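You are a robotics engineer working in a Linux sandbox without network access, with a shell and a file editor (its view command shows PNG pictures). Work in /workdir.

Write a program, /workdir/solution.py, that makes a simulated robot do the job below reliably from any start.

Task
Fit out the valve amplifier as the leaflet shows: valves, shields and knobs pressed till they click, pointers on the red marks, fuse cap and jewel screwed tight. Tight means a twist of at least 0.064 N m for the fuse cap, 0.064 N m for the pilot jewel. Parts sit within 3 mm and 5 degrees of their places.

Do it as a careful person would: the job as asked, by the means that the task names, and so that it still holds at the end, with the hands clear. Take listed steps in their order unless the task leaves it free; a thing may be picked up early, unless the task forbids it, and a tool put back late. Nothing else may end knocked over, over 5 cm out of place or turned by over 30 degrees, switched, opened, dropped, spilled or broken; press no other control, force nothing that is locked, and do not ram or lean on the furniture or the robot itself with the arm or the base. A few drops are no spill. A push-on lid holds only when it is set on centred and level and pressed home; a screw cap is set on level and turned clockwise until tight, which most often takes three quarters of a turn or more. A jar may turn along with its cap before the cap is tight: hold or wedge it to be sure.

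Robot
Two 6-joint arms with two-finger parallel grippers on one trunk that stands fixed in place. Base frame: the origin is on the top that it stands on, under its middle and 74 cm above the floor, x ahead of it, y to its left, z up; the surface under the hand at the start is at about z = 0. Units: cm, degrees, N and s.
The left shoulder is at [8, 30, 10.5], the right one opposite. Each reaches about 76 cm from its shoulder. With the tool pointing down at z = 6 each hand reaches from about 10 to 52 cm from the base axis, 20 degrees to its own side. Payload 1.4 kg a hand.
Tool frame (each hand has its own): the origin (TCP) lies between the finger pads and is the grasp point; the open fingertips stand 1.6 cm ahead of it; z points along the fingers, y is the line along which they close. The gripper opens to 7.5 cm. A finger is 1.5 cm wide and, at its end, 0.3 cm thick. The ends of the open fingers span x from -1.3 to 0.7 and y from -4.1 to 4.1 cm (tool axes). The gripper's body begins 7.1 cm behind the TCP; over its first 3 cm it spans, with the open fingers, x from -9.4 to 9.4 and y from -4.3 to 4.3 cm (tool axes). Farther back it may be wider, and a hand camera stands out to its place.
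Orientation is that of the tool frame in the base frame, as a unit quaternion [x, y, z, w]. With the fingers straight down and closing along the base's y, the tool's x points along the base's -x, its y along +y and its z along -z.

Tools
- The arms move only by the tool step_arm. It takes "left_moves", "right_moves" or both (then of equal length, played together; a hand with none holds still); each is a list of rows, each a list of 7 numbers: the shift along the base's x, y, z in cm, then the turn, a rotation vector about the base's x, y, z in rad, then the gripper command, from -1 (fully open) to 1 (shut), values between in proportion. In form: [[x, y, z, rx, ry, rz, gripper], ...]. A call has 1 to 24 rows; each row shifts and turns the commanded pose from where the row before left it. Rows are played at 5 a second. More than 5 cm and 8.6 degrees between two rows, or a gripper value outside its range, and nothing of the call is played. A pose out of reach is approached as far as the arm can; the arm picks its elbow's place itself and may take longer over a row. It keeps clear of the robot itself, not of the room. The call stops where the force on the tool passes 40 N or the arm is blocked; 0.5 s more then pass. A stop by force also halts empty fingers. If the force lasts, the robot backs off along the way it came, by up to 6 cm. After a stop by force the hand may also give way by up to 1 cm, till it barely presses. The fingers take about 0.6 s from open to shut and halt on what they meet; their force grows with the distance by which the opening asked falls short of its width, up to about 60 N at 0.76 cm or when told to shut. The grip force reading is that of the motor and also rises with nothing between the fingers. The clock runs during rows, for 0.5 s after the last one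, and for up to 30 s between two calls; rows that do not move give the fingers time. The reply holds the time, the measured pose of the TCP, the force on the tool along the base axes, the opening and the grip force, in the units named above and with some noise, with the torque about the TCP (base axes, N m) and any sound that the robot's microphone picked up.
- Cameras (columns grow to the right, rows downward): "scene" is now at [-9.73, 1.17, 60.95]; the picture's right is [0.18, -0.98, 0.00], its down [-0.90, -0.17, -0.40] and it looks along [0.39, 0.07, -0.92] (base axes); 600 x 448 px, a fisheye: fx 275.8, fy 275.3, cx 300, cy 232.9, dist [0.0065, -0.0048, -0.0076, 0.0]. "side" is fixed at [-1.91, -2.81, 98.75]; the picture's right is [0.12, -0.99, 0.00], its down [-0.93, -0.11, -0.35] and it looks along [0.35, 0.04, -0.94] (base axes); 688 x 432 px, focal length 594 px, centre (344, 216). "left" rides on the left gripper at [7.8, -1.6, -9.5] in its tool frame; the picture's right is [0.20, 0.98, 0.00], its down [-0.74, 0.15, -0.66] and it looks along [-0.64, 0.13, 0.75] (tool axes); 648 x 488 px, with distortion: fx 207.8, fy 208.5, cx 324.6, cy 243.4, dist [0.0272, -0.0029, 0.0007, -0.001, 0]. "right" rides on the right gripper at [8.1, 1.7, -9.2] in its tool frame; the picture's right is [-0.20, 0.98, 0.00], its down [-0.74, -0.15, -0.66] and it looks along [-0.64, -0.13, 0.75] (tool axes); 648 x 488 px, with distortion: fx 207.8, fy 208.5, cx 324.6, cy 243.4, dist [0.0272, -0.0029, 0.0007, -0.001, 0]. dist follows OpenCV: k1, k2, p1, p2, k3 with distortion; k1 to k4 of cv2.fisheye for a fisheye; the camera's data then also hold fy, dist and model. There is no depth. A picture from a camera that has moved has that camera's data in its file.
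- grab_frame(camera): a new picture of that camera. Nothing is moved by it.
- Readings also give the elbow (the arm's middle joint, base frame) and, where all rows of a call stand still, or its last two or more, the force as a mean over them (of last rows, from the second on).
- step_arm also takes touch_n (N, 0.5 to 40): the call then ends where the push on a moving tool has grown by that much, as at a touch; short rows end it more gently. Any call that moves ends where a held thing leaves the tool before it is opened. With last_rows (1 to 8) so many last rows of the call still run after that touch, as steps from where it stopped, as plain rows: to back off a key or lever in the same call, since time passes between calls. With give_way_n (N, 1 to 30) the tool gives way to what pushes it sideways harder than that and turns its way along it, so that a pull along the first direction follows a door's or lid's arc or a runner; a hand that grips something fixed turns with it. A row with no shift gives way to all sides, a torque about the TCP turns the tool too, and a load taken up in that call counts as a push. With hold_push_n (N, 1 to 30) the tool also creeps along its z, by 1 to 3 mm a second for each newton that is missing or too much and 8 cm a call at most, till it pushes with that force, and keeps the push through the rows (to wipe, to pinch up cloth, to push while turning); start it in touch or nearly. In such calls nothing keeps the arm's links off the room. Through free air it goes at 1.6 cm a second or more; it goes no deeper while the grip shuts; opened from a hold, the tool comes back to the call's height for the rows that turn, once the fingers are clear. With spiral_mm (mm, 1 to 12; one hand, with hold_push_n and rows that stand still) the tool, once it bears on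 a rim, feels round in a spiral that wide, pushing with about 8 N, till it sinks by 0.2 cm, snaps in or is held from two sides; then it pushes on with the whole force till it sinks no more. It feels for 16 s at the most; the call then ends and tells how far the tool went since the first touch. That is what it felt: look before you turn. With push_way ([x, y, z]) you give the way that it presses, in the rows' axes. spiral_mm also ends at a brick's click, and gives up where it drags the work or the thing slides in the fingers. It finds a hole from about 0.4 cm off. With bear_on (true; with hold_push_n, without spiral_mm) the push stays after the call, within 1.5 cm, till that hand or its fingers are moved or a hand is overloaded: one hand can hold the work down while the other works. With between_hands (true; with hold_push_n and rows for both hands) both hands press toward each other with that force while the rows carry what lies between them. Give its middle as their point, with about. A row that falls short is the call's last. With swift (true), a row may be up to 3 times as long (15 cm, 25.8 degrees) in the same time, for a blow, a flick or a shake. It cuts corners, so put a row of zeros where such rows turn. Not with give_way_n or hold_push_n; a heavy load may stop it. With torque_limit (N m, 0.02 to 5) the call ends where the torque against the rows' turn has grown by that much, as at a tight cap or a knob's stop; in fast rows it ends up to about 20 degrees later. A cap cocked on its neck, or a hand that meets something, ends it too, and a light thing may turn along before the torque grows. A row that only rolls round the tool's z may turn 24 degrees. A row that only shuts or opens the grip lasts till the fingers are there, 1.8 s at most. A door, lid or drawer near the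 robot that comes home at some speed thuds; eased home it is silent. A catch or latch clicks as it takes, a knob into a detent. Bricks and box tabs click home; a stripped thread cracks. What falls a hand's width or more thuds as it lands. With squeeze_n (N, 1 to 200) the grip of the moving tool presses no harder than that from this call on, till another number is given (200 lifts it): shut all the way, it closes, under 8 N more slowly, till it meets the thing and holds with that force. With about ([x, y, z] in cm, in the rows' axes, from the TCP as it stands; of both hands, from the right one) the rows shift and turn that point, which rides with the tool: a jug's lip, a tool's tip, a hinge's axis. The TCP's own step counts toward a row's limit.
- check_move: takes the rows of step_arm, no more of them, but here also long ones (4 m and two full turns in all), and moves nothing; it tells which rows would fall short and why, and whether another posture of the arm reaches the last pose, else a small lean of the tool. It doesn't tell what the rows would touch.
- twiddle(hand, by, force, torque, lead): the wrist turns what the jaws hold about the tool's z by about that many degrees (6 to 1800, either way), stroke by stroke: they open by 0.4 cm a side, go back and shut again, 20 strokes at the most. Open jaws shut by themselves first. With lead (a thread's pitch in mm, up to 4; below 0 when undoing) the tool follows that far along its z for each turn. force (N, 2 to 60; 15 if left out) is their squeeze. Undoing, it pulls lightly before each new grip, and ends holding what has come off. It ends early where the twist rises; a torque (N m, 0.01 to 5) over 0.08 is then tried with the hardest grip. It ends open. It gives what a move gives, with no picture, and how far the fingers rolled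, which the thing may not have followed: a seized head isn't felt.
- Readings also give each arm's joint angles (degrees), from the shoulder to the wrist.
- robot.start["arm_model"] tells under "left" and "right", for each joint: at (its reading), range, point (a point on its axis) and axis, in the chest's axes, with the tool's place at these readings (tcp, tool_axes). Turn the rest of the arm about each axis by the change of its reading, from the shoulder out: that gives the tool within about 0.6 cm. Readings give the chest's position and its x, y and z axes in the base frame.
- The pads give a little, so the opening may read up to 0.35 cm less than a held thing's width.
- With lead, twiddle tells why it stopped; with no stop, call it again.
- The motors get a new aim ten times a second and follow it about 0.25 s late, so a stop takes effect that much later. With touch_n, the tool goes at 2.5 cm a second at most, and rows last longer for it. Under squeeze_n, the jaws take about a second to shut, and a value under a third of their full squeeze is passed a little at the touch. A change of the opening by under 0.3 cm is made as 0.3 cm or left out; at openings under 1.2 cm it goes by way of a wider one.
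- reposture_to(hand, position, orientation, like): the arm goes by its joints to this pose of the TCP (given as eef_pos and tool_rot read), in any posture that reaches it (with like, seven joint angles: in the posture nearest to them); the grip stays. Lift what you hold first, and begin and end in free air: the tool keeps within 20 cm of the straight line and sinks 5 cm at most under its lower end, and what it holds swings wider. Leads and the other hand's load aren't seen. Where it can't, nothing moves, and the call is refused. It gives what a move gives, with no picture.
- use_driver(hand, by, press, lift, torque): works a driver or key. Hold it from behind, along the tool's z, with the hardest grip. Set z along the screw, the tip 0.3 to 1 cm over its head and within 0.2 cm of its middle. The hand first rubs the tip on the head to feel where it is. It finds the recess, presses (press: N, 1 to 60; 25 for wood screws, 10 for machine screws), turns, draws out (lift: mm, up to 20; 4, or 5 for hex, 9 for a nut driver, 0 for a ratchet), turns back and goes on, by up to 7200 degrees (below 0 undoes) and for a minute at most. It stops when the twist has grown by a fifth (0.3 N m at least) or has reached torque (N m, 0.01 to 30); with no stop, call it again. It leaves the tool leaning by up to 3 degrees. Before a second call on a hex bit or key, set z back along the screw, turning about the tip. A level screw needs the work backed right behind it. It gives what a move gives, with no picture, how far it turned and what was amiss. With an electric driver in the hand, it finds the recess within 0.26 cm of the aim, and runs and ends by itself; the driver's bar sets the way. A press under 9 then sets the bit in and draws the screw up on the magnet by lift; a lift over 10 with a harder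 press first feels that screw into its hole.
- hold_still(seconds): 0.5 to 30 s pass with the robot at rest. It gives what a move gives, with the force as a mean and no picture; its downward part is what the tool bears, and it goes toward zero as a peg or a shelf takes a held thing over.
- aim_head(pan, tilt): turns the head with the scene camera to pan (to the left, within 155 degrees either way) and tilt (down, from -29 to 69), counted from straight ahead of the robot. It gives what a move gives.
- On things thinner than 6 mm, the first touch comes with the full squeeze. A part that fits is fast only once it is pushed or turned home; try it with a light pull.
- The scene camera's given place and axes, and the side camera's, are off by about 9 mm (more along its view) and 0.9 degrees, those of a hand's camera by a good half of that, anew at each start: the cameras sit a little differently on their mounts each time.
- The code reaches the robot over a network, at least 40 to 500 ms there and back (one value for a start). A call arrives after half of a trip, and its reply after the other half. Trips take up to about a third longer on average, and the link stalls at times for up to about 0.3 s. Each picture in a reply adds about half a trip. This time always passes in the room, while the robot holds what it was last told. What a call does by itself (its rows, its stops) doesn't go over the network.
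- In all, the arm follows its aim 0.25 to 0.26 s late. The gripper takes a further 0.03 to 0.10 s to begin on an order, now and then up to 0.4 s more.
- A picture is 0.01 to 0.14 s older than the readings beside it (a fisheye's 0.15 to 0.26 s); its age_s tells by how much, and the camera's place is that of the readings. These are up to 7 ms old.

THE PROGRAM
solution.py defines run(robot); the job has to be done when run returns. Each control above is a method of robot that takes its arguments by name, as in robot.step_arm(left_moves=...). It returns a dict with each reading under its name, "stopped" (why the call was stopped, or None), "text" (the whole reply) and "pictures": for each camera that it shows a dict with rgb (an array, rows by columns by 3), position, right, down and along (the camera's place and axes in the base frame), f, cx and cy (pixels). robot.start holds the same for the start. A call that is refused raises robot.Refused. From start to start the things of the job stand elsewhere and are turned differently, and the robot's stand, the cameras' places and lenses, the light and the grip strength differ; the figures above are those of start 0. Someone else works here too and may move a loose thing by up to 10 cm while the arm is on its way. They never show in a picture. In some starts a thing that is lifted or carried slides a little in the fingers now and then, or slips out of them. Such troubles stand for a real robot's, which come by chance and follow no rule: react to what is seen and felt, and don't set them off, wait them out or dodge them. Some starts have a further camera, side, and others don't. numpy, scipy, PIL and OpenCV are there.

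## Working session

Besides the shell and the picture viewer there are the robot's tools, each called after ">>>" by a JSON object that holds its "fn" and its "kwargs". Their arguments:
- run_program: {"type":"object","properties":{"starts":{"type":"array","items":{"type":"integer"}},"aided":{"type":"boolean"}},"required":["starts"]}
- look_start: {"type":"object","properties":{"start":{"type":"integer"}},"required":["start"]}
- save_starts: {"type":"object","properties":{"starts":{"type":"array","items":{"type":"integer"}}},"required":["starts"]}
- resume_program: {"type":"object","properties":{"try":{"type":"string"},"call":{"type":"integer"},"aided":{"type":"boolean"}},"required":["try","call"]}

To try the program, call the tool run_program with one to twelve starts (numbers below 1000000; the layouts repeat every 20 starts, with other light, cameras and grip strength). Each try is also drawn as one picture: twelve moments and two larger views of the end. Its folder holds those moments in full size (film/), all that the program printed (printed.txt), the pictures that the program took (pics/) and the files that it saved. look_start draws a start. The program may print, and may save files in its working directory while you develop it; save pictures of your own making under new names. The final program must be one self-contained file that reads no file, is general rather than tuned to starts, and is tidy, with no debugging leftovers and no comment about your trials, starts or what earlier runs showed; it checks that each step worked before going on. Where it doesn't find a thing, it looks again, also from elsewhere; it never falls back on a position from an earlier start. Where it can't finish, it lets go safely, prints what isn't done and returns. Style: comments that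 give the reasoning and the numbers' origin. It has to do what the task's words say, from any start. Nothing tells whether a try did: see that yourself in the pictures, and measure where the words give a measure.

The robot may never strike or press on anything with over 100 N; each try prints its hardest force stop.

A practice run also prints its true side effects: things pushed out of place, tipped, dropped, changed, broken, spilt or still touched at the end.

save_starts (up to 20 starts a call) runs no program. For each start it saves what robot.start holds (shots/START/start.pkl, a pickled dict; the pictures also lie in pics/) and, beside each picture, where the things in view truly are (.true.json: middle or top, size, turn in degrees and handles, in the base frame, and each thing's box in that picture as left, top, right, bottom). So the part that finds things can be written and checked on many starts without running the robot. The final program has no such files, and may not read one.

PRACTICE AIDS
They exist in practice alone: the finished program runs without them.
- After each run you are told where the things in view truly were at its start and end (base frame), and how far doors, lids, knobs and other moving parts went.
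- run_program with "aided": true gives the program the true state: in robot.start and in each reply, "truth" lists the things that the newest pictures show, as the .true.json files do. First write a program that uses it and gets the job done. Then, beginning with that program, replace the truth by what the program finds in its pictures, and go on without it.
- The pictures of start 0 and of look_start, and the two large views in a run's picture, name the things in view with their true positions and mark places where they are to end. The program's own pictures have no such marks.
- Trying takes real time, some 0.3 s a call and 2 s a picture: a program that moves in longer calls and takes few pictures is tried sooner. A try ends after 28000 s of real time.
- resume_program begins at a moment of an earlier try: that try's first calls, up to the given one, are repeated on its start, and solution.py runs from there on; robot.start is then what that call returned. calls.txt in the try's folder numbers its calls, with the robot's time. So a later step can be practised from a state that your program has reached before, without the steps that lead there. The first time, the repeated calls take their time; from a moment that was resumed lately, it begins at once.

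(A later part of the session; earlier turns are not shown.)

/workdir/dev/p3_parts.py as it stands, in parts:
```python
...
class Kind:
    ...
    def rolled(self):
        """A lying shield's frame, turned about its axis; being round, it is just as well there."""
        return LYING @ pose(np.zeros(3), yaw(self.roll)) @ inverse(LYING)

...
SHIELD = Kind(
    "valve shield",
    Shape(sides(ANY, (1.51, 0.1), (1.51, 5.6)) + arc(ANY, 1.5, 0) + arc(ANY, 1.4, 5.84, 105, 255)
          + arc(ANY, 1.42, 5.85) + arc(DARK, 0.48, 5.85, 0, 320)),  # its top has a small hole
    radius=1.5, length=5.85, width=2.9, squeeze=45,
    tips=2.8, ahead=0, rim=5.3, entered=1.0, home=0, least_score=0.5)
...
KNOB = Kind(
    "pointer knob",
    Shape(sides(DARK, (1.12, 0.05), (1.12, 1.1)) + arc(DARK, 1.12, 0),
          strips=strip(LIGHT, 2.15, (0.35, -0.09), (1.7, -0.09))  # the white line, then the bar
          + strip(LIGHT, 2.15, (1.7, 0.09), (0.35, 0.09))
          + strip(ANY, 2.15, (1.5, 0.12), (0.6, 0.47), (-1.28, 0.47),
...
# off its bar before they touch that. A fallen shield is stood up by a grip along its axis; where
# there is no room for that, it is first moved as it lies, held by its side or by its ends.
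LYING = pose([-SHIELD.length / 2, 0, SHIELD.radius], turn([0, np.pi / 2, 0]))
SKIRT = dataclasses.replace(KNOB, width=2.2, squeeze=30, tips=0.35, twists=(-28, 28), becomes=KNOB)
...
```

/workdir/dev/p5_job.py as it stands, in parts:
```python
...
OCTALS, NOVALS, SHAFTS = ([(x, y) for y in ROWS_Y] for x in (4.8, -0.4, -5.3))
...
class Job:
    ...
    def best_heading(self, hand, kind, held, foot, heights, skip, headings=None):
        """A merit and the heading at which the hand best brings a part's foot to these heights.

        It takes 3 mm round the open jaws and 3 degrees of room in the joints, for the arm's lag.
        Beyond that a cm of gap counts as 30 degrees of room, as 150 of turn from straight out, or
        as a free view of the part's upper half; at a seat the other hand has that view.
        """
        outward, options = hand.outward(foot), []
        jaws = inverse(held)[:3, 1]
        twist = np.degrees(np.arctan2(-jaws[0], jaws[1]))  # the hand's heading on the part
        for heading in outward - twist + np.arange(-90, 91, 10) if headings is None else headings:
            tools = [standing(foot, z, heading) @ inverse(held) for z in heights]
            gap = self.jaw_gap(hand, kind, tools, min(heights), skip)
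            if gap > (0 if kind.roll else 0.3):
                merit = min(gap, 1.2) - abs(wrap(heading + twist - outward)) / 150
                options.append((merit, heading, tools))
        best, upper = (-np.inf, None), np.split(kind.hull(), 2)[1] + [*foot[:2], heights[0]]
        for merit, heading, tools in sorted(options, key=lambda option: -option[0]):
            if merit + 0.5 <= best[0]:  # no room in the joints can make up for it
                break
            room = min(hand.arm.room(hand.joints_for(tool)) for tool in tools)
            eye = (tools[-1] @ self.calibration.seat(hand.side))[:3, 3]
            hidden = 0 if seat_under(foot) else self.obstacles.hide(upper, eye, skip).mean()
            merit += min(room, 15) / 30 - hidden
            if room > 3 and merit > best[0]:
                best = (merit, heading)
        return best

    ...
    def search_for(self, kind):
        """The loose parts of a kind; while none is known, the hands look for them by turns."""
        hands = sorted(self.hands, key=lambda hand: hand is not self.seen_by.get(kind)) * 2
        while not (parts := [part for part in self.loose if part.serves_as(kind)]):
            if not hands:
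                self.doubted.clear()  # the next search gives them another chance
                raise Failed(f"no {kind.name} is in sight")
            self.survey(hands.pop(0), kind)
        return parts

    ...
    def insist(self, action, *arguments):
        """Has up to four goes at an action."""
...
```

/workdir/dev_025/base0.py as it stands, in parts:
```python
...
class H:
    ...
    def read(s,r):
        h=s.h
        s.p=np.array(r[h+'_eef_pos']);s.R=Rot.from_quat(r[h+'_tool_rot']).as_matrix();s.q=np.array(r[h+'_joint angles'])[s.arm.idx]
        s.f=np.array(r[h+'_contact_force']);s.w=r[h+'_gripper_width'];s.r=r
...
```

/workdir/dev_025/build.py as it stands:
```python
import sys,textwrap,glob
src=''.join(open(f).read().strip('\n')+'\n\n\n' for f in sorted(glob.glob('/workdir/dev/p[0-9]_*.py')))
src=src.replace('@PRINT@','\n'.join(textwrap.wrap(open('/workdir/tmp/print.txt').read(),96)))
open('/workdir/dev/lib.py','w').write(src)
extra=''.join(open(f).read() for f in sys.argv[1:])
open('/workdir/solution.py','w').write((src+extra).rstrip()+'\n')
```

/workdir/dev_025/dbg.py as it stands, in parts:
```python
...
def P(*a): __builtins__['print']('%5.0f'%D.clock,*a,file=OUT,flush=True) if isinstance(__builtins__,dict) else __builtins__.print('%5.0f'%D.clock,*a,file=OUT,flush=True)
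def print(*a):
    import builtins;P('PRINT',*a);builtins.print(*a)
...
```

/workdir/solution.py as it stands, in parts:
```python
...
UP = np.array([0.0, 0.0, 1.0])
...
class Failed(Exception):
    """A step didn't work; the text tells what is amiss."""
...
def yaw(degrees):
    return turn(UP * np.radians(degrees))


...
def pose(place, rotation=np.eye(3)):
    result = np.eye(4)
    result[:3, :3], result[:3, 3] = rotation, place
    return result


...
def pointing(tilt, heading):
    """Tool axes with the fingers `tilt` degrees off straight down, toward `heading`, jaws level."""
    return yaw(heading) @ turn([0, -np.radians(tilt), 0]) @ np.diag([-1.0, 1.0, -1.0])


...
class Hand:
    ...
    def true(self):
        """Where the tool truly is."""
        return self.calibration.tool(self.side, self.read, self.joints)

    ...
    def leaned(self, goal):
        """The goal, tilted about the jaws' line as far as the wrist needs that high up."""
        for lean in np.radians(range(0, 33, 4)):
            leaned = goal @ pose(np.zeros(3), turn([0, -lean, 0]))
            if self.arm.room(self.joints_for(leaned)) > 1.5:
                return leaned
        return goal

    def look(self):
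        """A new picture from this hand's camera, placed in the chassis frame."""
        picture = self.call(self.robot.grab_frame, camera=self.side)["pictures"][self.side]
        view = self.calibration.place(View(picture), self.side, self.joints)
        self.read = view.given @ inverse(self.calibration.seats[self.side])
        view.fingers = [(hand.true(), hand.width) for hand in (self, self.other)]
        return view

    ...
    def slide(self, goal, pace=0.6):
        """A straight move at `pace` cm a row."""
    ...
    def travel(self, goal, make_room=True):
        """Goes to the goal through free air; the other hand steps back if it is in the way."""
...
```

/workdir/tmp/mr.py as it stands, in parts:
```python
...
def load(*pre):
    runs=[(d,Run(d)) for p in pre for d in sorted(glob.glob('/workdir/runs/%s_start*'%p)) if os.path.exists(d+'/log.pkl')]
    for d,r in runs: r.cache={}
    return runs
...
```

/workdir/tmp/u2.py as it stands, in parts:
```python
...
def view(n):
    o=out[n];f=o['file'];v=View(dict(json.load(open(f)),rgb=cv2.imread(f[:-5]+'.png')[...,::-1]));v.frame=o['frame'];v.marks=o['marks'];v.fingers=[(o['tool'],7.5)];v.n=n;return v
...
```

View /workdir/runs/030_start101/film.png

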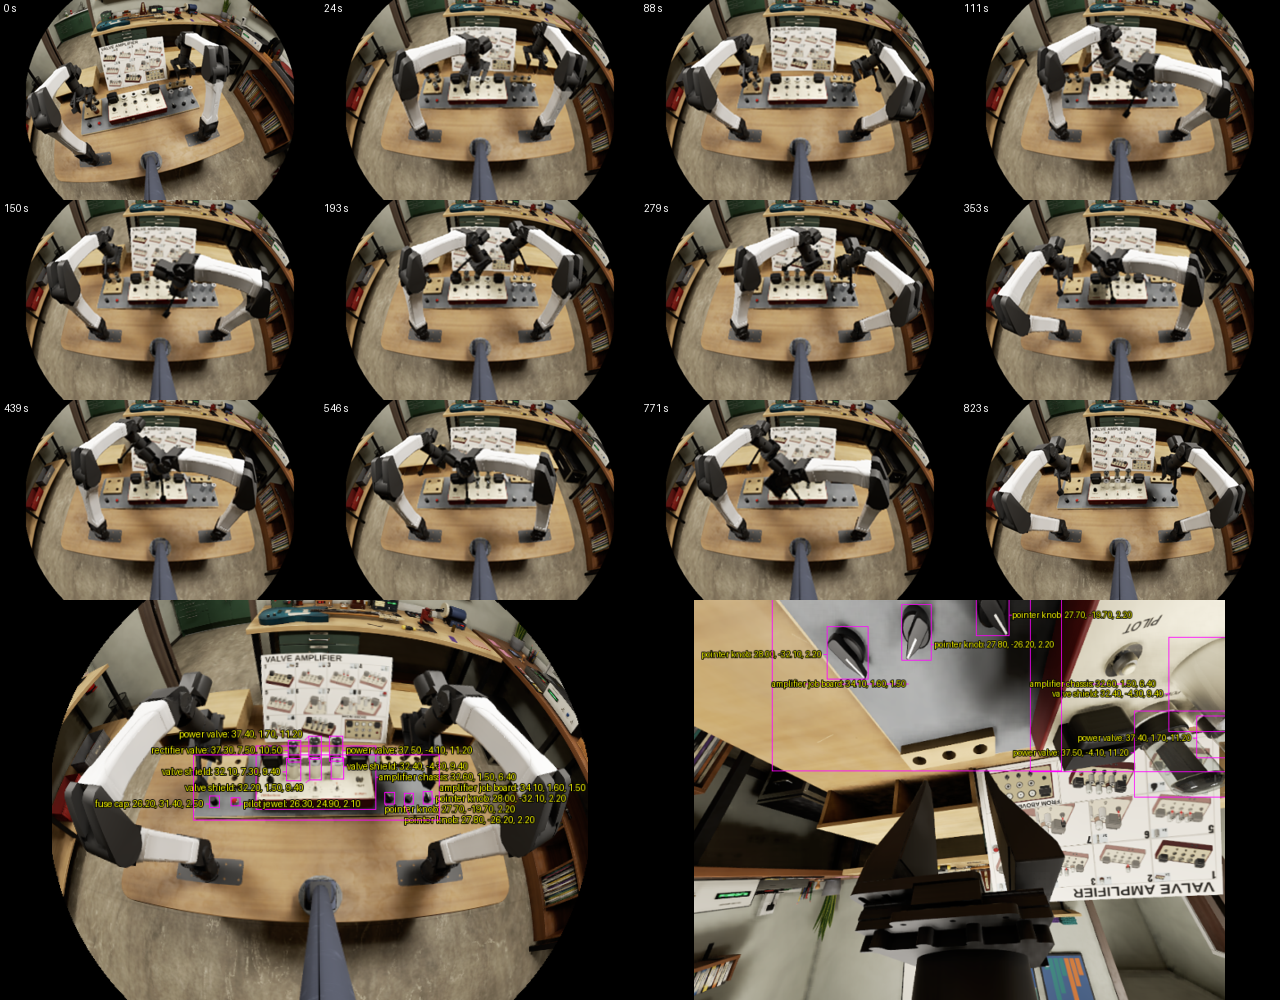

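```bash
cd /workdir && python3 - <<'E'
def sub(p,a,b):
    s=open(p).read();assert s.count(a)==1,(p,a);open(p,'w').write(s.replace(a,b))
p3,p5='dev/p3_parts.py','dev/p5_job.py'
sub(p3,'''# there is no room for that, it is first moved as it lies, held by its side or by its ends.
''','''# there is no room for that, it is first moved as it lies, held by its side or by its ends. Beside
# something tall the hand leans away: each 12 degrees take the palm 1.5 cm aside.
''')
sub(p3,'''        """A lying shield's frame, turned about its axis; being round, it is just as well there."""
''','''        """The roll about a lying shield's axis; being round, it needn't be rolled back later."""
''')
sub(p5,'''        It takes 3 mm round the open jaws and 3 degrees of room in the joints, for the arm's lag.
        Beyond that a cm of gap counts as 30 degrees of room, as 150 of turn from straight out, or
        as a free view of the part's upper half; at a seat the other hand has that view.
''','''        It takes 3 mm round the open jaws and 3 degrees of room in the joints, for the arm's lag;
        a leaning grip is the last resort, and may brush past. Beyond that a cm of gap counts as
        30 degrees of room, as 150 of turn from straight out, or as a free view of the part's upper
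        half; at a seat the other hand has that view.
''')
sub(p5,'''raise Failed(f"no {kind.name} is in sight")''','''raise Failed(f"no {kind.name} that can be taken is in sight")''')
E
cat > dev/x9.py <<'E'

def topple(job, part, way):
    hand=job.hands[1];p=part.frame[:3,3];d=yaw(way)[:,0];hand.opening=0.6
    def tool(s,z): return hand.leaned(pose(p+d*s+UP*z,pointing(15,0)))
    hand.travel(tool(-2.9,10));hand.look();hand.slide(tool(-2.9,6.5));hand.slide(tool(1.2,6.5),.5);hand.slide(tool(1.2,10))
CASES={}
def work(self):
    self.insist(self.prepare)
    c=np.array(self.robot.start['truth'][0]['centre'][:2]);i,way=min(CASES.items(),key=lambda kv:np.linalg.norm(c-kv[0]))[1]
    part=sorted([p for p in self.loose if p.kind is SHIELD],key=lambda p:-p.frame[1,3])[i];P('TOPPLE',i,way)
    with contextlib.suppress(Failed): topple(self,part,way)
    self.steps=self.steps[3:9]+self.steps[12:]
    for seat in OCTALS: self.obstacles.posts[seat]=(*seat,1.65,9.3)
    while self.steps[0][0] is not KNOB:
        kind, seat = self.steps[0]
        self.insist(self.fit, kind, seat)
        del self.steps[0]
Job.work=work
E
python3 - <<'E'
import json
cases={0:(0,25),5:(0,155),7:(1,50),8:(2,-45),9:(1,-140),11:(2,145),12:(0,-50),2:(1,180)}
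o={}
for s,c in cases.items():
    t=json.load(open('/workdir/shots/%d/pics/000_side.true.json'%s))['things'][0];o[tuple(t['centre'][:2])]=c
print(o,len(o))
p='/workdir/dev/x9.py';s=open(p).read().replace('CASES={}','CASES=%r'%o);open(p,'w').write(s)
E
python3 dev/build.py dev/dbg.py dev/x9.py && python3 -m py_compile solution.py && echo built; awk 'length>100' dev/p[1-5]*.py
```

```text
{(33.3, 2.1): (0, 25), (27.5, -2.6): (0, 155), (28.2, 1.7): (1, 50), (27.5, -3.0): (2, -45), (32.5, 7.0): (1, -140), (33.3, 1.5): (2, 145), (32.8, 5.4): (0, -50), (33.0, 1.6): (1, 180)} 8
built
```

>>> {"fn": "run_program", "kwargs": {"starts": [0,5,7,8,9,11,12,2], "aided": true}}

```text
start 0: the program ran to its end; ended at 606 s after 285 calls; force stops 0; side effects: va shield0 is still touched; picture: runs/031_start0/film.png
truly, at the start (base frame, cm): amplifier chassis middle [33.3, 2.1, 6.4], turned -91.0 degrees; mains fuse middle [35.8, 33.1, 2.7], turned -91.0 degrees; rectifier valve middle [35.7, 26.6, 5.6], turned -91.0 degrees; power valve middle [42.3, 33.0, 6.3], turned -91.0 degrees; power valve middle [42.2, 26.5, 6.3], turned -91.0 degrees; preamp valve middle [41.9, -21.5, 3.8], turned -91.0 degrees; preamp valve middle [41.8, -26.5, 3.8], turned -91.0 degrees; preamp valve middle [41.7, -31.5, 3.8], turned -91.0 degrees; valve shield middle [34.4, -19.4, 4.0], turned -91.0 degrees; valve shield middle [34.3, -25.6, 4.0], turned -91.0 degrees; valve shield middle [34.2, -31.8, 4.0], turned -91.0 degrees; fuse cap middle [28.1, 32.2, 2.5], turned -91.0 degrees; pilot jewel middle [28.0, 25.7, 2.1], turned -91.0 degrees; pointer knob middle [27.4, -18.8, 2.2], turned -56.0 degrees; pointer knob middle [27.3, -25.3, 2.2], turned -141.0 degrees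; pointer knob middle [27.3, -31.3, 2.2], turned -76.0 degrees
truly, at the end (base frame, cm): amplifier chassis middle [33.3, 2.1, 6.4], turned -91.0 degrees; rectifier valve middle [35.7, 26.6, 5.6], turned -91.0 degrees; power valve middle [42.3, 33.0, 6.3], turned -91.0 degrees; power valve middle [42.2, 26.5, 6.3], turned -91.0 degrees; preamp valve middle [32.9, 8.0, 9.3], turned -99.0 degrees; preamp valve middle [32.9, 2.2, 9.3], turned -86.0 degrees; preamp valve middle [32.8, -3.7, 9.3], turned -83.0 degrees; valve shield middle [33.6, -26.0, 13.4], turned 169.0 degrees; valve shield middle [33.0, 7.9, 9.4], turned -86.0 degrees; valve shield middle [32.9, 2.1, 9.4], turned -86.0 degrees; fuse cap middle [28.1, 32.2, 2.5], turned -91.0 degrees; pilot jewel middle [28.0, 25.7, 2.1], turned -91.0 degrees; pointer knob middle [27.4, -18.8, 2.2], turned -56.0 degrees; pointer knob middle [27.3, -25.3, 2.2], turned -141.0 degrees; pointer knob middle [27.3, -31.3, 2.2], turned -76.0 degrees; amplifier job board middle [34.8, 2.1, 1.5], turned -91.0 degrees
Trying again: the right arm can't reach [  1.7 -28.4   0.9].
Trying again: the right arm can't reach [  1.7 -28.4   0.9].
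Trying again: the right arm can't reach [  1.7 -28.4   0.9].
Giving up: the right arm can't reach [  1.7 -28.4   0.9].
Not done: valve shield, pointer knob, pointer knob, pointer knob.

start 5: the program ran to its end; ended at 1918 s after 557 calls; force stops 1, the hardest at 40 N; side effects: none; picture: runs/031_start5/film.png
truly, at the start (base frame, cm): amplifier chassis middle [27.5, -2.6, 6.4], turned -91.0 degrees; mains fuse middle [30.2, 28.3, 2.7], turned -91.0 degrees; rectifier valve middle [30.1, 21.8, 5.6], turned -91.0 degrees; power valve middle [36.7, 28.1, 6.3], turned -91.0 degrees; power valve middle [36.6, 21.6, 6.3], turned -91.0 degrees; preamp valve middle [35.9, -26.4, 3.8], turned -91.0 degrees; preamp valve middle [35.8, -31.4, 3.8], turned -91.0 degrees; preamp valve middle [35.6, -36.4, 3.8], turned -91.0 degrees; valve shield middle [28.4, -24.2, 4.0], turned -91.0 degrees; valve shield middle [28.3, -30.4, 4.0], turned -91.0 degrees; valve shield middle [28.1, -36.6, 4.0], turned -91.0 degrees; fuse cap middle [22.5, 27.5, 2.5], turned -91.0 degrees; pilot jewel middle [22.3, 21.0, 2.1], turned -91.0 degrees; pointer knob middle [21.4, -23.6, 2.2], turned -56.0 degrees; pointer knob middle [21.2, -30.1, 2.2], turned -141.0 degrees; pointer knob middle [21.2, -36.0, 2.2], turned -76.0 degrees
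truly, at the end (base frame, cm): amplifier chassis middle [27.5, -2.6, 6.4], turned -91.0 degrees; mains fuse middle [30.2, 28.3, 2.7], turned -91.0 degrees; rectifier valve middle [30.1, 21.8, 5.6], turned -91.0 degrees; power valve middle [36.7, 28.1, 6.3], turned -91.0 degrees; power valve middle [36.6, 21.6, 6.3], turned -91.0 degrees; preamp valve middle [27.2, 3.2, 9.3], turned -90.0 degrees; preamp valve middle [27.1, -2.6, 9.3], turned -74.0 degrees; preamp valve middle [26.9, -8.4, 9.3], turned -71.0 degrees; valve shield middle [25.0, -21.2, 2.6], turned -119.0 degrees; valve shield middle [27.2, 3.2, 9.4], turned -53.0 degrees; valve shield middle [27.1, -2.6, 9.4], turned -31.0 degrees; fuse cap middle [22.5, 27.5, 2.5], turned -91.0 degrees; pilot jewel middle [22.4, 21.0, 2.1], turned -91.0 degrees; pointer knob middle [21.0, -23.6, 2.2], turned -37.0 degrees; pointer knob middle [21.2, -30.1, 2.2], turned -141.0 degrees; pointer knob middle [21.2, -36.0, 2.2], turned -76.0 degrees
Trying again: no valve shield that can be taken is in sight.
Trying again: no valve shield that can be taken is in sight.
Trying again: no valve shield that can be taken is in sight.
Giving up: no valve shield that can be taken is in sight.
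Not done: valve shield, pointer knob, pointer knob, pointer knob.

start 7: the program ran to its end; ended at 714 s after 298 calls; force stops 0; side effects: none; picture: runs/031_start7/film.png
truly, at the start (base frame, cm): amplifier chassis middle [28.2, 1.7, 6.4], turned -92.0 degrees; mains fuse middle [31.2, 32.7, 2.7], turned -92.0 degrees; rectifier valve middle [31.0, 26.2, 5.6], turned -92.0 degrees; power valve middle [37.7, 32.4, 6.3], turned -92.0 degrees; power valve middle [37.5, 25.9, 6.3], turned -92.0 degrees; preamp valve middle [36.4, -22.0, 3.8], turned -92.0 degrees; preamp valve middle [36.2, -27.0, 3.8], turned -92.0 degrees; preamp valve middle [36.1, -32.0, 3.8], turned -92.0 degrees; valve shield middle [29.0, -19.8, 4.0], turned -92.0 degrees; valve shield middle [28.8, -26.0, 4.0], turned -92.0 degrees; valve shield middle [28.6, -32.2, 4.0], turned -92.0 degrees; fuse cap middle [23.5, 31.9, 2.5], turned -92.0 degrees; pilot jewel middle [23.3, 25.4, 2.1], turned -92.0 degrees; pointer knob middle [22.0, -19.1, 2.2], turned -57.0 degrees; pointer knob middle [21.7, -25.6, 2.2], turned -142.0 degrees; pointer knob middle [21.6, -31.6, 2.2], turned -77.0 degrees
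truly, at the end (base frame, cm): amplifier chassis middle [28.2, 1.7, 6.4], turned -92.0 degrees; rectifier valve middle [31.0, 26.2, 5.6], turned -92.0 degrees; power valve middle [37.7, 32.5, 6.3], turned -91.0 degrees; power valve middle [37.5, 25.9, 6.3], turned -92.0 degrees; preamp valve middle [28.0, 7.6, 9.3], turned -86.0 degrees; preamp valve middle [27.8, 1.8, 9.3], turned -91.0 degrees; preamp valve middle [27.6, -4.0, 9.3], turned -76.0 degrees; valve shield middle [28.0, 7.6, 9.4], turned -99.0 degrees; valve shield middle [27.6, -4.0, 9.4], turned -136.0 degrees; valve shield middle [27.8, 1.8, 9.4], turned -39.0 degrees; fuse cap middle [23.5, 31.9, 2.5], turned -92.0 degrees; pilot jewel middle [23.3, 25.4, 2.1], turned -92.0 degrees; pointer knob middle [22.0, -19.1, 2.2], turned -57.0 degrees; pointer knob middle [21.7, -25.6, 2.2], turned -142.0 degrees; pointer knob middle [21.6, -31.6, 2.2], turned -77.0 degrees; amplifier job board middle [29.7, 1.7, 1.5], turned -92.0 degrees
Not done: pointer knob, pointer knob, pointer knob.

start 8: the program ran to its end; ended at 1193 s after 390 calls; force stops 0; side effects: va shield2 on the floor; picture: runs/031_start8/film.png
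truly, at the start (base frame, cm): amplifier chassis middle [27.5, -3.0, 6.4], turned -90.0 degrees; mains fuse middle [29.5, 28.0, 2.7], turned -90.0 degrees; rectifier valve middle [29.5, 21.5, 5.6], turned -90.0 degrees; power valve middle [36.0, 28.0, 6.3], turned -90.0 degrees; power valve middle [36.0, 21.5, 6.3], turned -90.0 degrees; preamp valve middle [36.5, -26.5, 3.8], turned -90.0 degrees; preamp valve middle [36.5, -31.5, 3.8], turned -90.0 degrees; preamp valve middle [36.5, -36.5, 3.8], turned -90.0 degrees; valve shield middle [29.0, -24.5, 4.0], turned -90.0 degrees; valve shield middle [29.0, -30.7, 4.0], turned -90.0 degrees; valve shield middle [29.0, -36.9, 4.0], turned -90.0 degrees; fuse cap middle [21.8, 27.0, 2.5], turned -90.0 degrees; pilot jewel middle [21.8, 20.5, 2.1], turned -90.0 degrees; pointer knob middle [22.0, -24.1, 2.2], turned -55.0 degrees; pointer knob middle [21.9, -30.6, 2.2], turned -140.0 degrees; pointer knob middle [22.0, -36.5, 2.2], turned -75.0 degrees
truly, at the end (base frame, cm): amplifier chassis middle [27.5, -3.0, 6.4], turned -90.0 degrees; mains fuse middle [29.5, 28.0, 2.7], turned -90.0 degrees; rectifier valve middle [29.5, 21.5, 5.6], turned -90.0 degrees; power valve middle [36.0, 28.0, 6.3], turned -90.0 degrees; power valve middle [36.0, 21.5, 6.3], turned -90.0 degrees; preamp valve middle [27.1, 2.8, 9.3], turned -80.0 degrees; preamp valve middle [27.1, -3.0, 9.3], turned -76.0 degrees; preamp valve middle [27.1, -8.8, 9.3], turned -65.0 degrees; valve shield middle [27.1, 2.8, 9.4], turned -87.0 degrees; valve shield middle [27.1, -3.0, 9.4], turned -67.0 degrees; valve shield middle [76.3, -26.9, -72.5], turned 122.0 degrees; fuse cap middle [21.8, 27.0, 2.5], turned -90.0 degrees; pilot jewel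 middle [21.8, 20.5, 2.1], turned -90.0 degrees; pointer knob middle [22.0, -24.1, 2.2], turned -55.0 degrees; pointer knob middle [22.0, -30.6, 2.2], turned -140.0 degrees; pointer knob middle [22.0, -36.5, 2.2], turned -75.0 degrees
Trying again: no valve shield that can be taken is in sight.
Trying again: no valve shield that can be taken is in sight.
Trying again: no valve shield that can be taken is in sight.
Giving up: no valve shield that can be taken is in sight.
Not done: valve shield, pointer knob, pointer knob, pointer knob.

start 9: the program ran to its end; ended at 1031 s after 477 calls; force stops 3, the hardest at 40 N; side effects: none; picture: runs/031_start9/film.png
truly, at the start (base frame, cm): amplifier chassis middle [32.5, 7.0, 6.4], turned -90.0 degrees; mains fuse middle [34.5, 38.0, 2.7], turned -90.0 degrees; rectifier valve middle [34.5, 31.5, 5.6], turned -90.0 degrees; power valve middle [41.0, 38.0, 6.3], turned -90.0 degrees; power valve middle [41.0, 31.5, 6.3], turned -90.0 degrees; preamp valve middle [41.5, -16.5, 3.8], turned -90.0 degrees; preamp valve middle [41.5, -21.5, 3.8], turned -90.0 degrees; preamp valve middle [41.5, -26.5, 3.8], turned -90.0 degrees; valve shield middle [34.0, -14.5, 4.0], turned -90.0 degrees; valve shield middle [34.0, -20.7, 4.0], turned -90.0 degrees; valve shield middle [34.0, -26.9, 4.0], turned -90.0 degrees; fuse cap middle [26.8, 37.0, 2.5], turned -90.0 degrees; pilot jewel middle [26.8, 30.5, 2.1], turned -90.0 degrees; pointer knob middle [27.0, -14.1, 2.2], turned -55.0 degrees; pointer knob middle [26.9, -20.6, 2.2], turned -140.0 degrees; pointer knob middle [27.0, -26.5, 2.2], turned -75.0 degrees
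truly, at the end (base frame, cm): amplifier chassis middle [32.5, 7.0, 6.4], turned -90.0 degrees; rectifier valve middle [34.5, 31.5, 5.6], turned -90.0 degrees; power valve middle [41.0, 38.0, 6.3], turned -90.0 degrees; power valve middle [41.0, 31.5, 6.3], turned -90.0 degrees; preamp valve middle [32.1, 12.8, 9.3], turned -92.0 degrees; preamp valve middle [32.1, 7.0, 9.3], turned -87.0 degrees; preamp valve middle [33.9, -0.7, 8.8], turned -112.0 degrees; valve shield middle [32.1, 12.8, 9.4], turned -100.0 degrees; valve shield middle [26.2, 16.8, 8.0], turned 55.0 degrees; valve shield middle [32.1, 7.0, 9.4], turned -81.0 degrees; fuse cap middle [26.8, 37.0, 2.5], turned -90.0 degrees; pilot jewel middle [26.8, 30.5, 2.1], turned -90.0 degrees; pointer knob middle [27.0, -14.1, 2.2], turned -55.0 degrees; pointer knob middle [27.0, -20.6, 2.2], turned -140.0 degrees; pointer knob middle [27.1, -26.6, 2.2], turned -75.0 degrees; amplifier job board middle [34.0, 7.0, 1.5], turned -90.0 degrees
Trying again: the valve shield doesn't go into its seat.
Trying again: the valve shield doesn't click.
Trying again: the valve shield doesn't click.
Giving up: the valve shield doesn't click.
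Not done: valve shield, pointer knob, pointer knob, pointer knob.

start 11: the program ran to its end; ended at 540 s after 260 calls; force stops 0; side effects: none; picture: runs/031_start11/film.png
truly, at the start (base frame, cm): amplifier chassis middle [33.3, 1.5, 6.4], turned -89.0 degrees; mains fuse middle [34.8, 32.6, 2.7], turned -89.0 degrees; rectifier valve middle [34.9, 26.1, 5.6], turned -89.0 degrees; power valve middle [41.3, 32.7, 6.3], turned -89.0 degrees; power valve middle [41.4, 26.2, 6.3], turned -89.0 degrees; preamp valve middle [42.7, -21.8, 3.8], turned -89.0 degrees; preamp valve middle [42.8, -26.8, 3.8], turned -89.0 degrees; preamp valve middle [42.9, -31.8, 3.8], turned -89.0 degrees; valve shield middle [35.2, -19.9, 4.0], turned -89.0 degrees; valve shield middle [35.3, -26.1, 4.0], turned -89.0 degrees; valve shield middle [35.4, -32.3, 4.0], turned -89.0 degrees; fuse cap middle [27.1, 31.4, 2.5], turned -89.0 degrees; pilot jewel middle [27.2, 24.9, 2.1], turned -89.0 degrees; pointer knob middle [28.2, -19.6, 2.2], turned -54.0 degrees; pointer knob middle [28.2, -26.1, 2.2], turned -139.0 degrees; pointer knob middle [28.4, -32.1, 2.2], turned -74.0 degrees
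truly, at the end (base frame, cm): amplifier chassis middle [33.3, 1.5, 6.4], turned -89.0 degrees; rectifier valve middle [34.9, 26.1, 5.6], turned -89.0 degrees; power valve middle [41.3, 32.7, 6.3], turned -89.0 degrees; power valve middle [41.4, 26.2, 6.3], turned -89.0 degrees; preamp valve middle [32.8, 7.3, 9.3], turned -76.0 degrees; preamp valve middle [32.9, 1.5, 9.3], turned -84.0 degrees; preamp valve middle [33.0, -4.3, 9.3], turned -81.0 degrees; valve shield middle [32.8, 7.3, 9.4], turned -85.0 degrees; valve shield middle [32.9, 1.5, 9.4], turned -77.0 degrees; valve shield middle [33.0, -4.3, 9.4], turned 80.0 degrees; fuse cap middle [27.1, 31.4, 2.5], turned -89.0 degrees; pilot jewel middle [27.2, 24.9, 2.1], turned -89.0 degrees; pointer knob middle [28.2, -19.6, 2.2], turned -54.0 degrees; pointer knob middle [28.2, -26.1, 2.2], turned -139.0 degrees; pointer knob middle [28.4, -32.1, 2.2], turned -74.0 degrees; amplifier job board middle [34.8, 1.6, 1.5], turned -89.0 degrees
Not done: pointer knob, pointer knob, pointer knob.

start 12: the program ran to its end; ended at 660 s after 319 calls; force stops 0; side effects: none; picture: runs/031_start12/film.png
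truly, at the start (base frame, cm): amplifier chassis middle [32.8, 5.4, 6.4], turned -89.0 degrees; mains fuse middle [34.1, 36.5, 2.7], turned -89.0 degrees; rectifier valve middle [34.2, 30.0, 5.6], turned -89.0 degrees; power valve middle [40.6, 36.6, 6.3], turned -89.0 degrees; power valve middle [40.7, 30.1, 6.3], turned -89.0 degrees; preamp valve middle [42.4, -17.9, 3.8], turned -89.0 degrees; preamp valve middle [42.5, -22.9, 3.8], turned -89.0 degrees; preamp valve middle [42.6, -27.9, 3.8], turned -89.0 degrees; valve shield middle [34.8, -16.0, 4.0], turned -89.0 degrees; valve shield middle [35.0, -22.2, 4.0], turned -89.0 degrees; valve shield middle [35.1, -28.4, 4.0], turned -89.0 degrees; fuse cap middle [26.4, 35.3, 2.5], turned -89.0 degrees; pilot jewel middle [26.6, 28.8, 2.1], turned -89.0 degrees; pointer knob middle [27.8, -15.8, 2.2], turned -54.0 degrees; pointer knob middle [27.9, -22.3, 2.2], turned -139.0 degrees; pointer knob middle [28.1, -28.2, 2.2], turned -74.0 degrees
truly, at the end (base frame, cm): amplifier chassis middle [32.8, 5.4, 6.4], turned -89.0 degrees; rectifier valve middle [34.2, 30.0, 5.6], turned -89.0 degrees; power valve middle [40.6, 36.6, 6.3], turned -89.0 degrees; power valve middle [40.7, 30.1, 6.3], turned -89.0 degrees; preamp valve middle [32.3, 11.2, 9.3], turned -91.0 degrees; preamp valve middle [32.5, 5.4, 9.3], turned -86.0 degrees; preamp valve middle [32.6, -0.4, 9.3], turned -73.0 degrees; valve shield middle [32.6, -0.4, 9.4], turned -35.0 degrees; valve shield middle [32.3, 11.2, 9.4], turned -86.0 degrees; valve shield middle [32.4, 5.4, 9.4], turned -78.0 degrees; fuse cap middle [26.4, 35.3, 2.5], turned -89.0 degrees; pilot jewel middle [26.6, 28.8, 2.1], turned -89.0 degrees; pointer knob middle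 [27.8, -15.8, 2.2], turned -54.0 degrees; pointer knob middle [27.9, -22.3, 2.2], turned -139.0 degrees; pointer knob middle [28.2, -28.2, 2.2], turned -74.0 degrees; amplifier job board middle [34.3, 5.5, 1.5], turned -89.0 degrees
Not done: pointer knob, pointer knob, pointer knob.

start 2: the program ran to its end; ended at 573 s after 282 calls; force stops 0; side effects: none; picture: runs/031_start2/film.png
truly, at the start (base frame, cm): amplifier chassis middle [33.0, 1.6, 6.4], turned -90.0 degrees; mains fuse middle [35.1, 32.6, 2.7], turned -90.0 degrees; rectifier valve middle [35.1, 26.1, 5.6], turned -90.0 degrees; power valve middle [41.6, 32.6, 6.3], turned -90.0 degrees; power valve middle [41.6, 26.1, 6.3], turned -90.0 degrees; preamp valve middle [41.9, -21.9, 3.8], turned -90.0 degrees; preamp valve middle [41.9, -26.9, 3.8], turned -90.0 degrees; preamp valve middle [41.8, -31.9, 3.8], turned -90.0 degrees; valve shield middle [34.4, -19.9, 4.0], turned -90.0 degrees; valve shield middle [34.4, -26.1, 4.0], turned -90.0 degrees; valve shield middle [34.3, -32.3, 4.0], turned -90.0 degrees; fuse cap middle [27.4, 31.6, 2.5], turned -90.0 degrees; pilot jewel middle [27.4, 25.1, 2.1], turned -90.0 degrees; pointer knob middle [27.4, -19.4, 2.2], turned -55.0 degrees; pointer knob middle [27.3, -25.9, 2.2], turned -140.0 degrees; pointer knob middle [27.4, -31.9, 2.2], turned -75.0 degrees
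truly, at the end (base frame, cm): amplifier chassis middle [33.0, 1.6, 6.4], turned -90.0 degrees; rectifier valve middle [35.1, 26.1, 5.6], turned -90.0 degrees; power valve middle [41.6, 32.6, 6.3], turned -90.0 degrees; power valve middle [41.6, 26.1, 6.3], turned -90.0 degrees; preamp valve middle [32.6, 7.4, 9.3], turned -98.0 degrees; preamp valve middle [32.6, 1.6, 9.3], turned -65.0 degrees; preamp valve middle [32.6, -4.2, 9.3], turned -73.0 degrees; valve shield middle [32.6, 7.4, 9.4], turned -86.0 degrees; valve shield middle [32.6, -4.2, 9.4], turned 78.0 degrees; valve shield middle [32.6, 1.6, 9.4], turned -65.0 degrees; fuse cap middle [27.4, 31.6, 2.5], turned -90.0 degrees; pilot jewel middle [27.4, 25.1, 2.1], turned -90.0 degrees; pointer knob middle [27.4, -19.4, 2.2], turned -55.0 degrees; pointer knob middle [27.3, -25.9, 2.2], turned -140.0 degrees; pointer knob middle [27.2, -32.1, 2.2], turned -82.0 degrees; amplifier job board middle [34.5, 1.6, 1.5], turned -90.0 degrees
Not done: pointer knob, pointer knob, pointer knob.
```

```bash
cd /workdir && cp sol_025.py solution.py && md5sum solution.py && ls && ls dev dev_025 && wc -l dev/*.py && diff -u dev_025/p3_parts.py dev/p3_parts.py; diff -u dev_025/p5_job.py dev/p5_job.py
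```

```text
ec8d6f42f6549df984c78179a6d41b3d  solution.py
__pycache__
dev
dev_013
dev_014
dev_018
dev_025
pics
runs
shots
sol_022.py
sol_025.py
solution.py
start0
tmp
dev:
base0.py
build.py
dbg.py
geo.py
lib.py
mklib.sh
p1_core.py
p2_panel.py
p3_parts.py
p4_motion.py
p5_job.py
s1.py
s2.py
s3.py
s4.py
s5.py
s6.py
x1.py
x2.py
x3.py
x4.py
x5.py
x6.py
x7.py
x8.py
x9.py

dev_025:
base0.py
build.py
dbg.py
geo.py
lib.py
p1_core.py
p2_panel.py
p3_parts.py
p4_motion.py
p5_job.py
s1.py
s2.py
s3.py
s4.py
s5.py
s6.py
x1.py
x2.py
x3.py
x4.py
x5.py
x6.py
x7.py
    64 dev/base0.py
     6 dev/build.py
   125 dev/dbg.py
    22 dev/geo.py
  1984 dev/lib.py
   238 dev/p1_core.py
   263 dev/p2_panel.py
   396 dev/p3_parts.py
   395 dev/p4_motion.py
   667 dev/p5_job.py
    13 dev/s1.py
    44 dev/s2.py
    20 dev/s3.py
    71 dev/s4.py
   180 dev/s5.py
    29 dev/s6.py
    51 dev/x1.py
     1 dev/x2.py
    19 dev/x3.py
    17 dev/x4.py
    27 dev/x5.py
    15 dev/x6.py
    25 dev/x7.py
    21 dev/x8.py
    18 dev/x9.py
  4711 total
--- dev_025/p3_parts.py	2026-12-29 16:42:05.115242031 +0000
+++ dev/p3_parts.py	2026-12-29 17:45:43.085411240 +0000
@@ -220,6 +220,7 @@
     ground: float = MAT_Z      # its foot's height where it waits
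     hole: tuple = ()           # the edge of its hole in the rack, where its own edges are too few
     twists: tuple = ()         # the headings, from its own, at which it can be taken; any if none
+    roll: float = 0            # degrees by which the hand leans sideways round a lying part
     becomes: object = None     # the kind that it is once it has been set down
     least_score: float = 0.42  # of a find; a plain outline fits stray edges better and needs more
 
@@ -231,15 +232,20 @@
         """The tool's pose on the part; the hand heads `twist` degrees off the part's x."""
         axes = pointing(tilt, twist)
         over_tips = -axes[2, 2] * (1.6 - self.ahead) + 0.6 * abs(axes[2, 0])  # to the lower corner
-        return pose(UP * (self.tips + over_tips) - axes[:, 2] * self.ahead, axes)
+        return self.rolled() @ pose(UP * (self.tips + over_tips) - axes[:, 2] * self.ahead, axes)
+
+    def rolled(self):
+        """The roll about a lying shield's axis; being round, it needn't be rolled back later."""
+        return LYING @ pose(np.zeros(3), yaw(self.roll)) @ inverse(LYING)
 
     def foot(self):
         """The frame that it is set down by, in the one that it is found by."""
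-        return self.shape.lie if self is FALLEN else np.eye(4)
+        return LYING if self is FALLEN else self.rolled()
 
     def opening(self):
         """Of the jaws round it: 8 mm to spare on each side, less where there is little room."""
-        return round(self.width + (0.9 if self is KNOB else 1.2 if self.twists else 1.7), 1)
+        cramped = self is KNOB or self.roll
+        return round(self.width + (0.9 if cramped else 1.2 if self.twists else 1.7), 1)
 
     def hull(self):
         ring = [self.radius * yaw(angle)[:, 0] for angle in range(0, 360, 60)]
@@ -298,7 +304,8 @@
 
 # Grips that serve only to set a part down better. The jaws can hold a knob's skirt up to 33 degrees
 # off its bar before they touch that. A fallen shield is stood up by a grip along its axis; where
-# there is no room for that, it is first moved as it lies, held by its side or by its ends.
+# there is no room for that, it is first moved as it lies, held by its side or by its ends. Beside
+# something tall the hand leans away: each 12 degrees take the palm 1.5 cm aside.
 LYING = pose([-SHIELD.length / 2, 0, SHIELD.radius], turn([0, np.pi / 2, 0]))
 SKIRT = dataclasses.replace(KNOB, width=2.2, squeeze=30, tips=0.35, twists=(-28, 28), becomes=KNOB)
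 FALLEN = dataclasses.replace(
@@ -307,6 +314,7 @@
                 + arc(ANY, 1.47, 5.83, 0, 345), lie=LYING))
 BY_SIDE = dataclasses.replace(FALLEN, tips=0.7, becomes=FALLEN)
 BY_ENDS = dataclasses.replace(BY_SIDE, width=5.75, twists=(-90, 90))
+LEANING = [dataclasses.replace(BY_SIDE, tips=0.9, roll=roll) for roll in (12, -12, 24, -24)]
 # A fallen shield's ends: the small hole in its top, and the dark mouth with its lit rim.
 CLOSED_END = Shape(arc(DARK, 0.48, 5.85, 0, 330), lie=LYING)
 OPEN_END = Shape(arc(DARK, 1.3, 5.85, 40, 320) + arc(LIGHT, 1.53, 5.85, 95, 265), lie=LYING)
--- dev_025/p5_job.py	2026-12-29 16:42:05.115640508 +0000
+++ dev/p5_job.py	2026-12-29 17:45:43.085942837 +0000
@@ -176,9 +176,10 @@
     def best_heading(self, hand, kind, held, foot, heights, skip, headings=None):
         """A merit and the heading at which the hand best brings a part's foot to these heights.
 
-        It takes 3 mm round the open jaws and 3 degrees of room in the joints, for the arm's lag.
-        Beyond that a cm of gap counts as 30 degrees of room, as 150 of turn from straight out, or
-        as a free view of the part's upper half; at a seat the other hand has that view.
+        It takes 3 mm round the open jaws and 3 degrees of room in the joints, for the arm's lag;
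+        a leaning grip is the last resort, and may brush past. Beyond that a cm of gap counts as
+        30 degrees of room, as 150 of turn from straight out, or as a free view of the part's upper
+        half; at a seat the other hand has that view.
         """
         outward, options = hand.outward(foot), []
         jaws = inverse(held)[:3, 1]
@@ -186,7 +187,7 @@
         for heading in outward - twist + np.arange(-90, 91, 10) if headings is None else headings:
             tools = [standing(foot, z, heading) @ inverse(held) for z in heights]
             gap = self.jaw_gap(hand, kind, tools, min(heights), skip)
-            if gap > 0.3:
+            if gap > (0 if kind.roll else 0.3):
                 merit = min(gap, 1.2) - abs(wrap(heading + twist - outward)) / 150
                 options.append((merit, heading, tools))
         best, upper = (-np.inf, None), np.split(kind.hull(), 2)[1] + [*foot[:2], heights[0]]
@@ -235,8 +236,8 @@
                  [heading_of(part.frame)] if kind.twists else None)
         ways = [] if kind is FALLEN else [(False, kind, range(0, 50, 5))]
         ways += [(True, kind, range(-30, 55, 5))]
-        ways += [(True, way, range(-20, 35, 10)) for way in (SKIRT, BY_SIDE, BY_ENDS)
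-                 if way.becomes is kind]
+        ways += [(True, way, range(-20, 45 if way.roll else 35, 10))
+                 for way in (SKIRT, BY_SIDE, BY_ENDS, *LEANING) if way.becomes is kind]
         post = self.obstacles.posts.pop(part)
         for parking, way, tilts in ways:
             grips = itertools.product(hands, sorted(tilts, key=abs), way.twists or [0])
@@ -378,7 +379,7 @@
         while not (parts := [part for part in self.loose if part.serves_as(kind)]):
             if not hands:
                 self.doubted.clear()  # the next search gives them another chance
-                raise Failed(f"no {kind.name} is in sight")
+                raise Failed(f"no {kind.name} that can be taken is in sight")
             self.survey(hands.pop(0), kind)
         return parts
 
```

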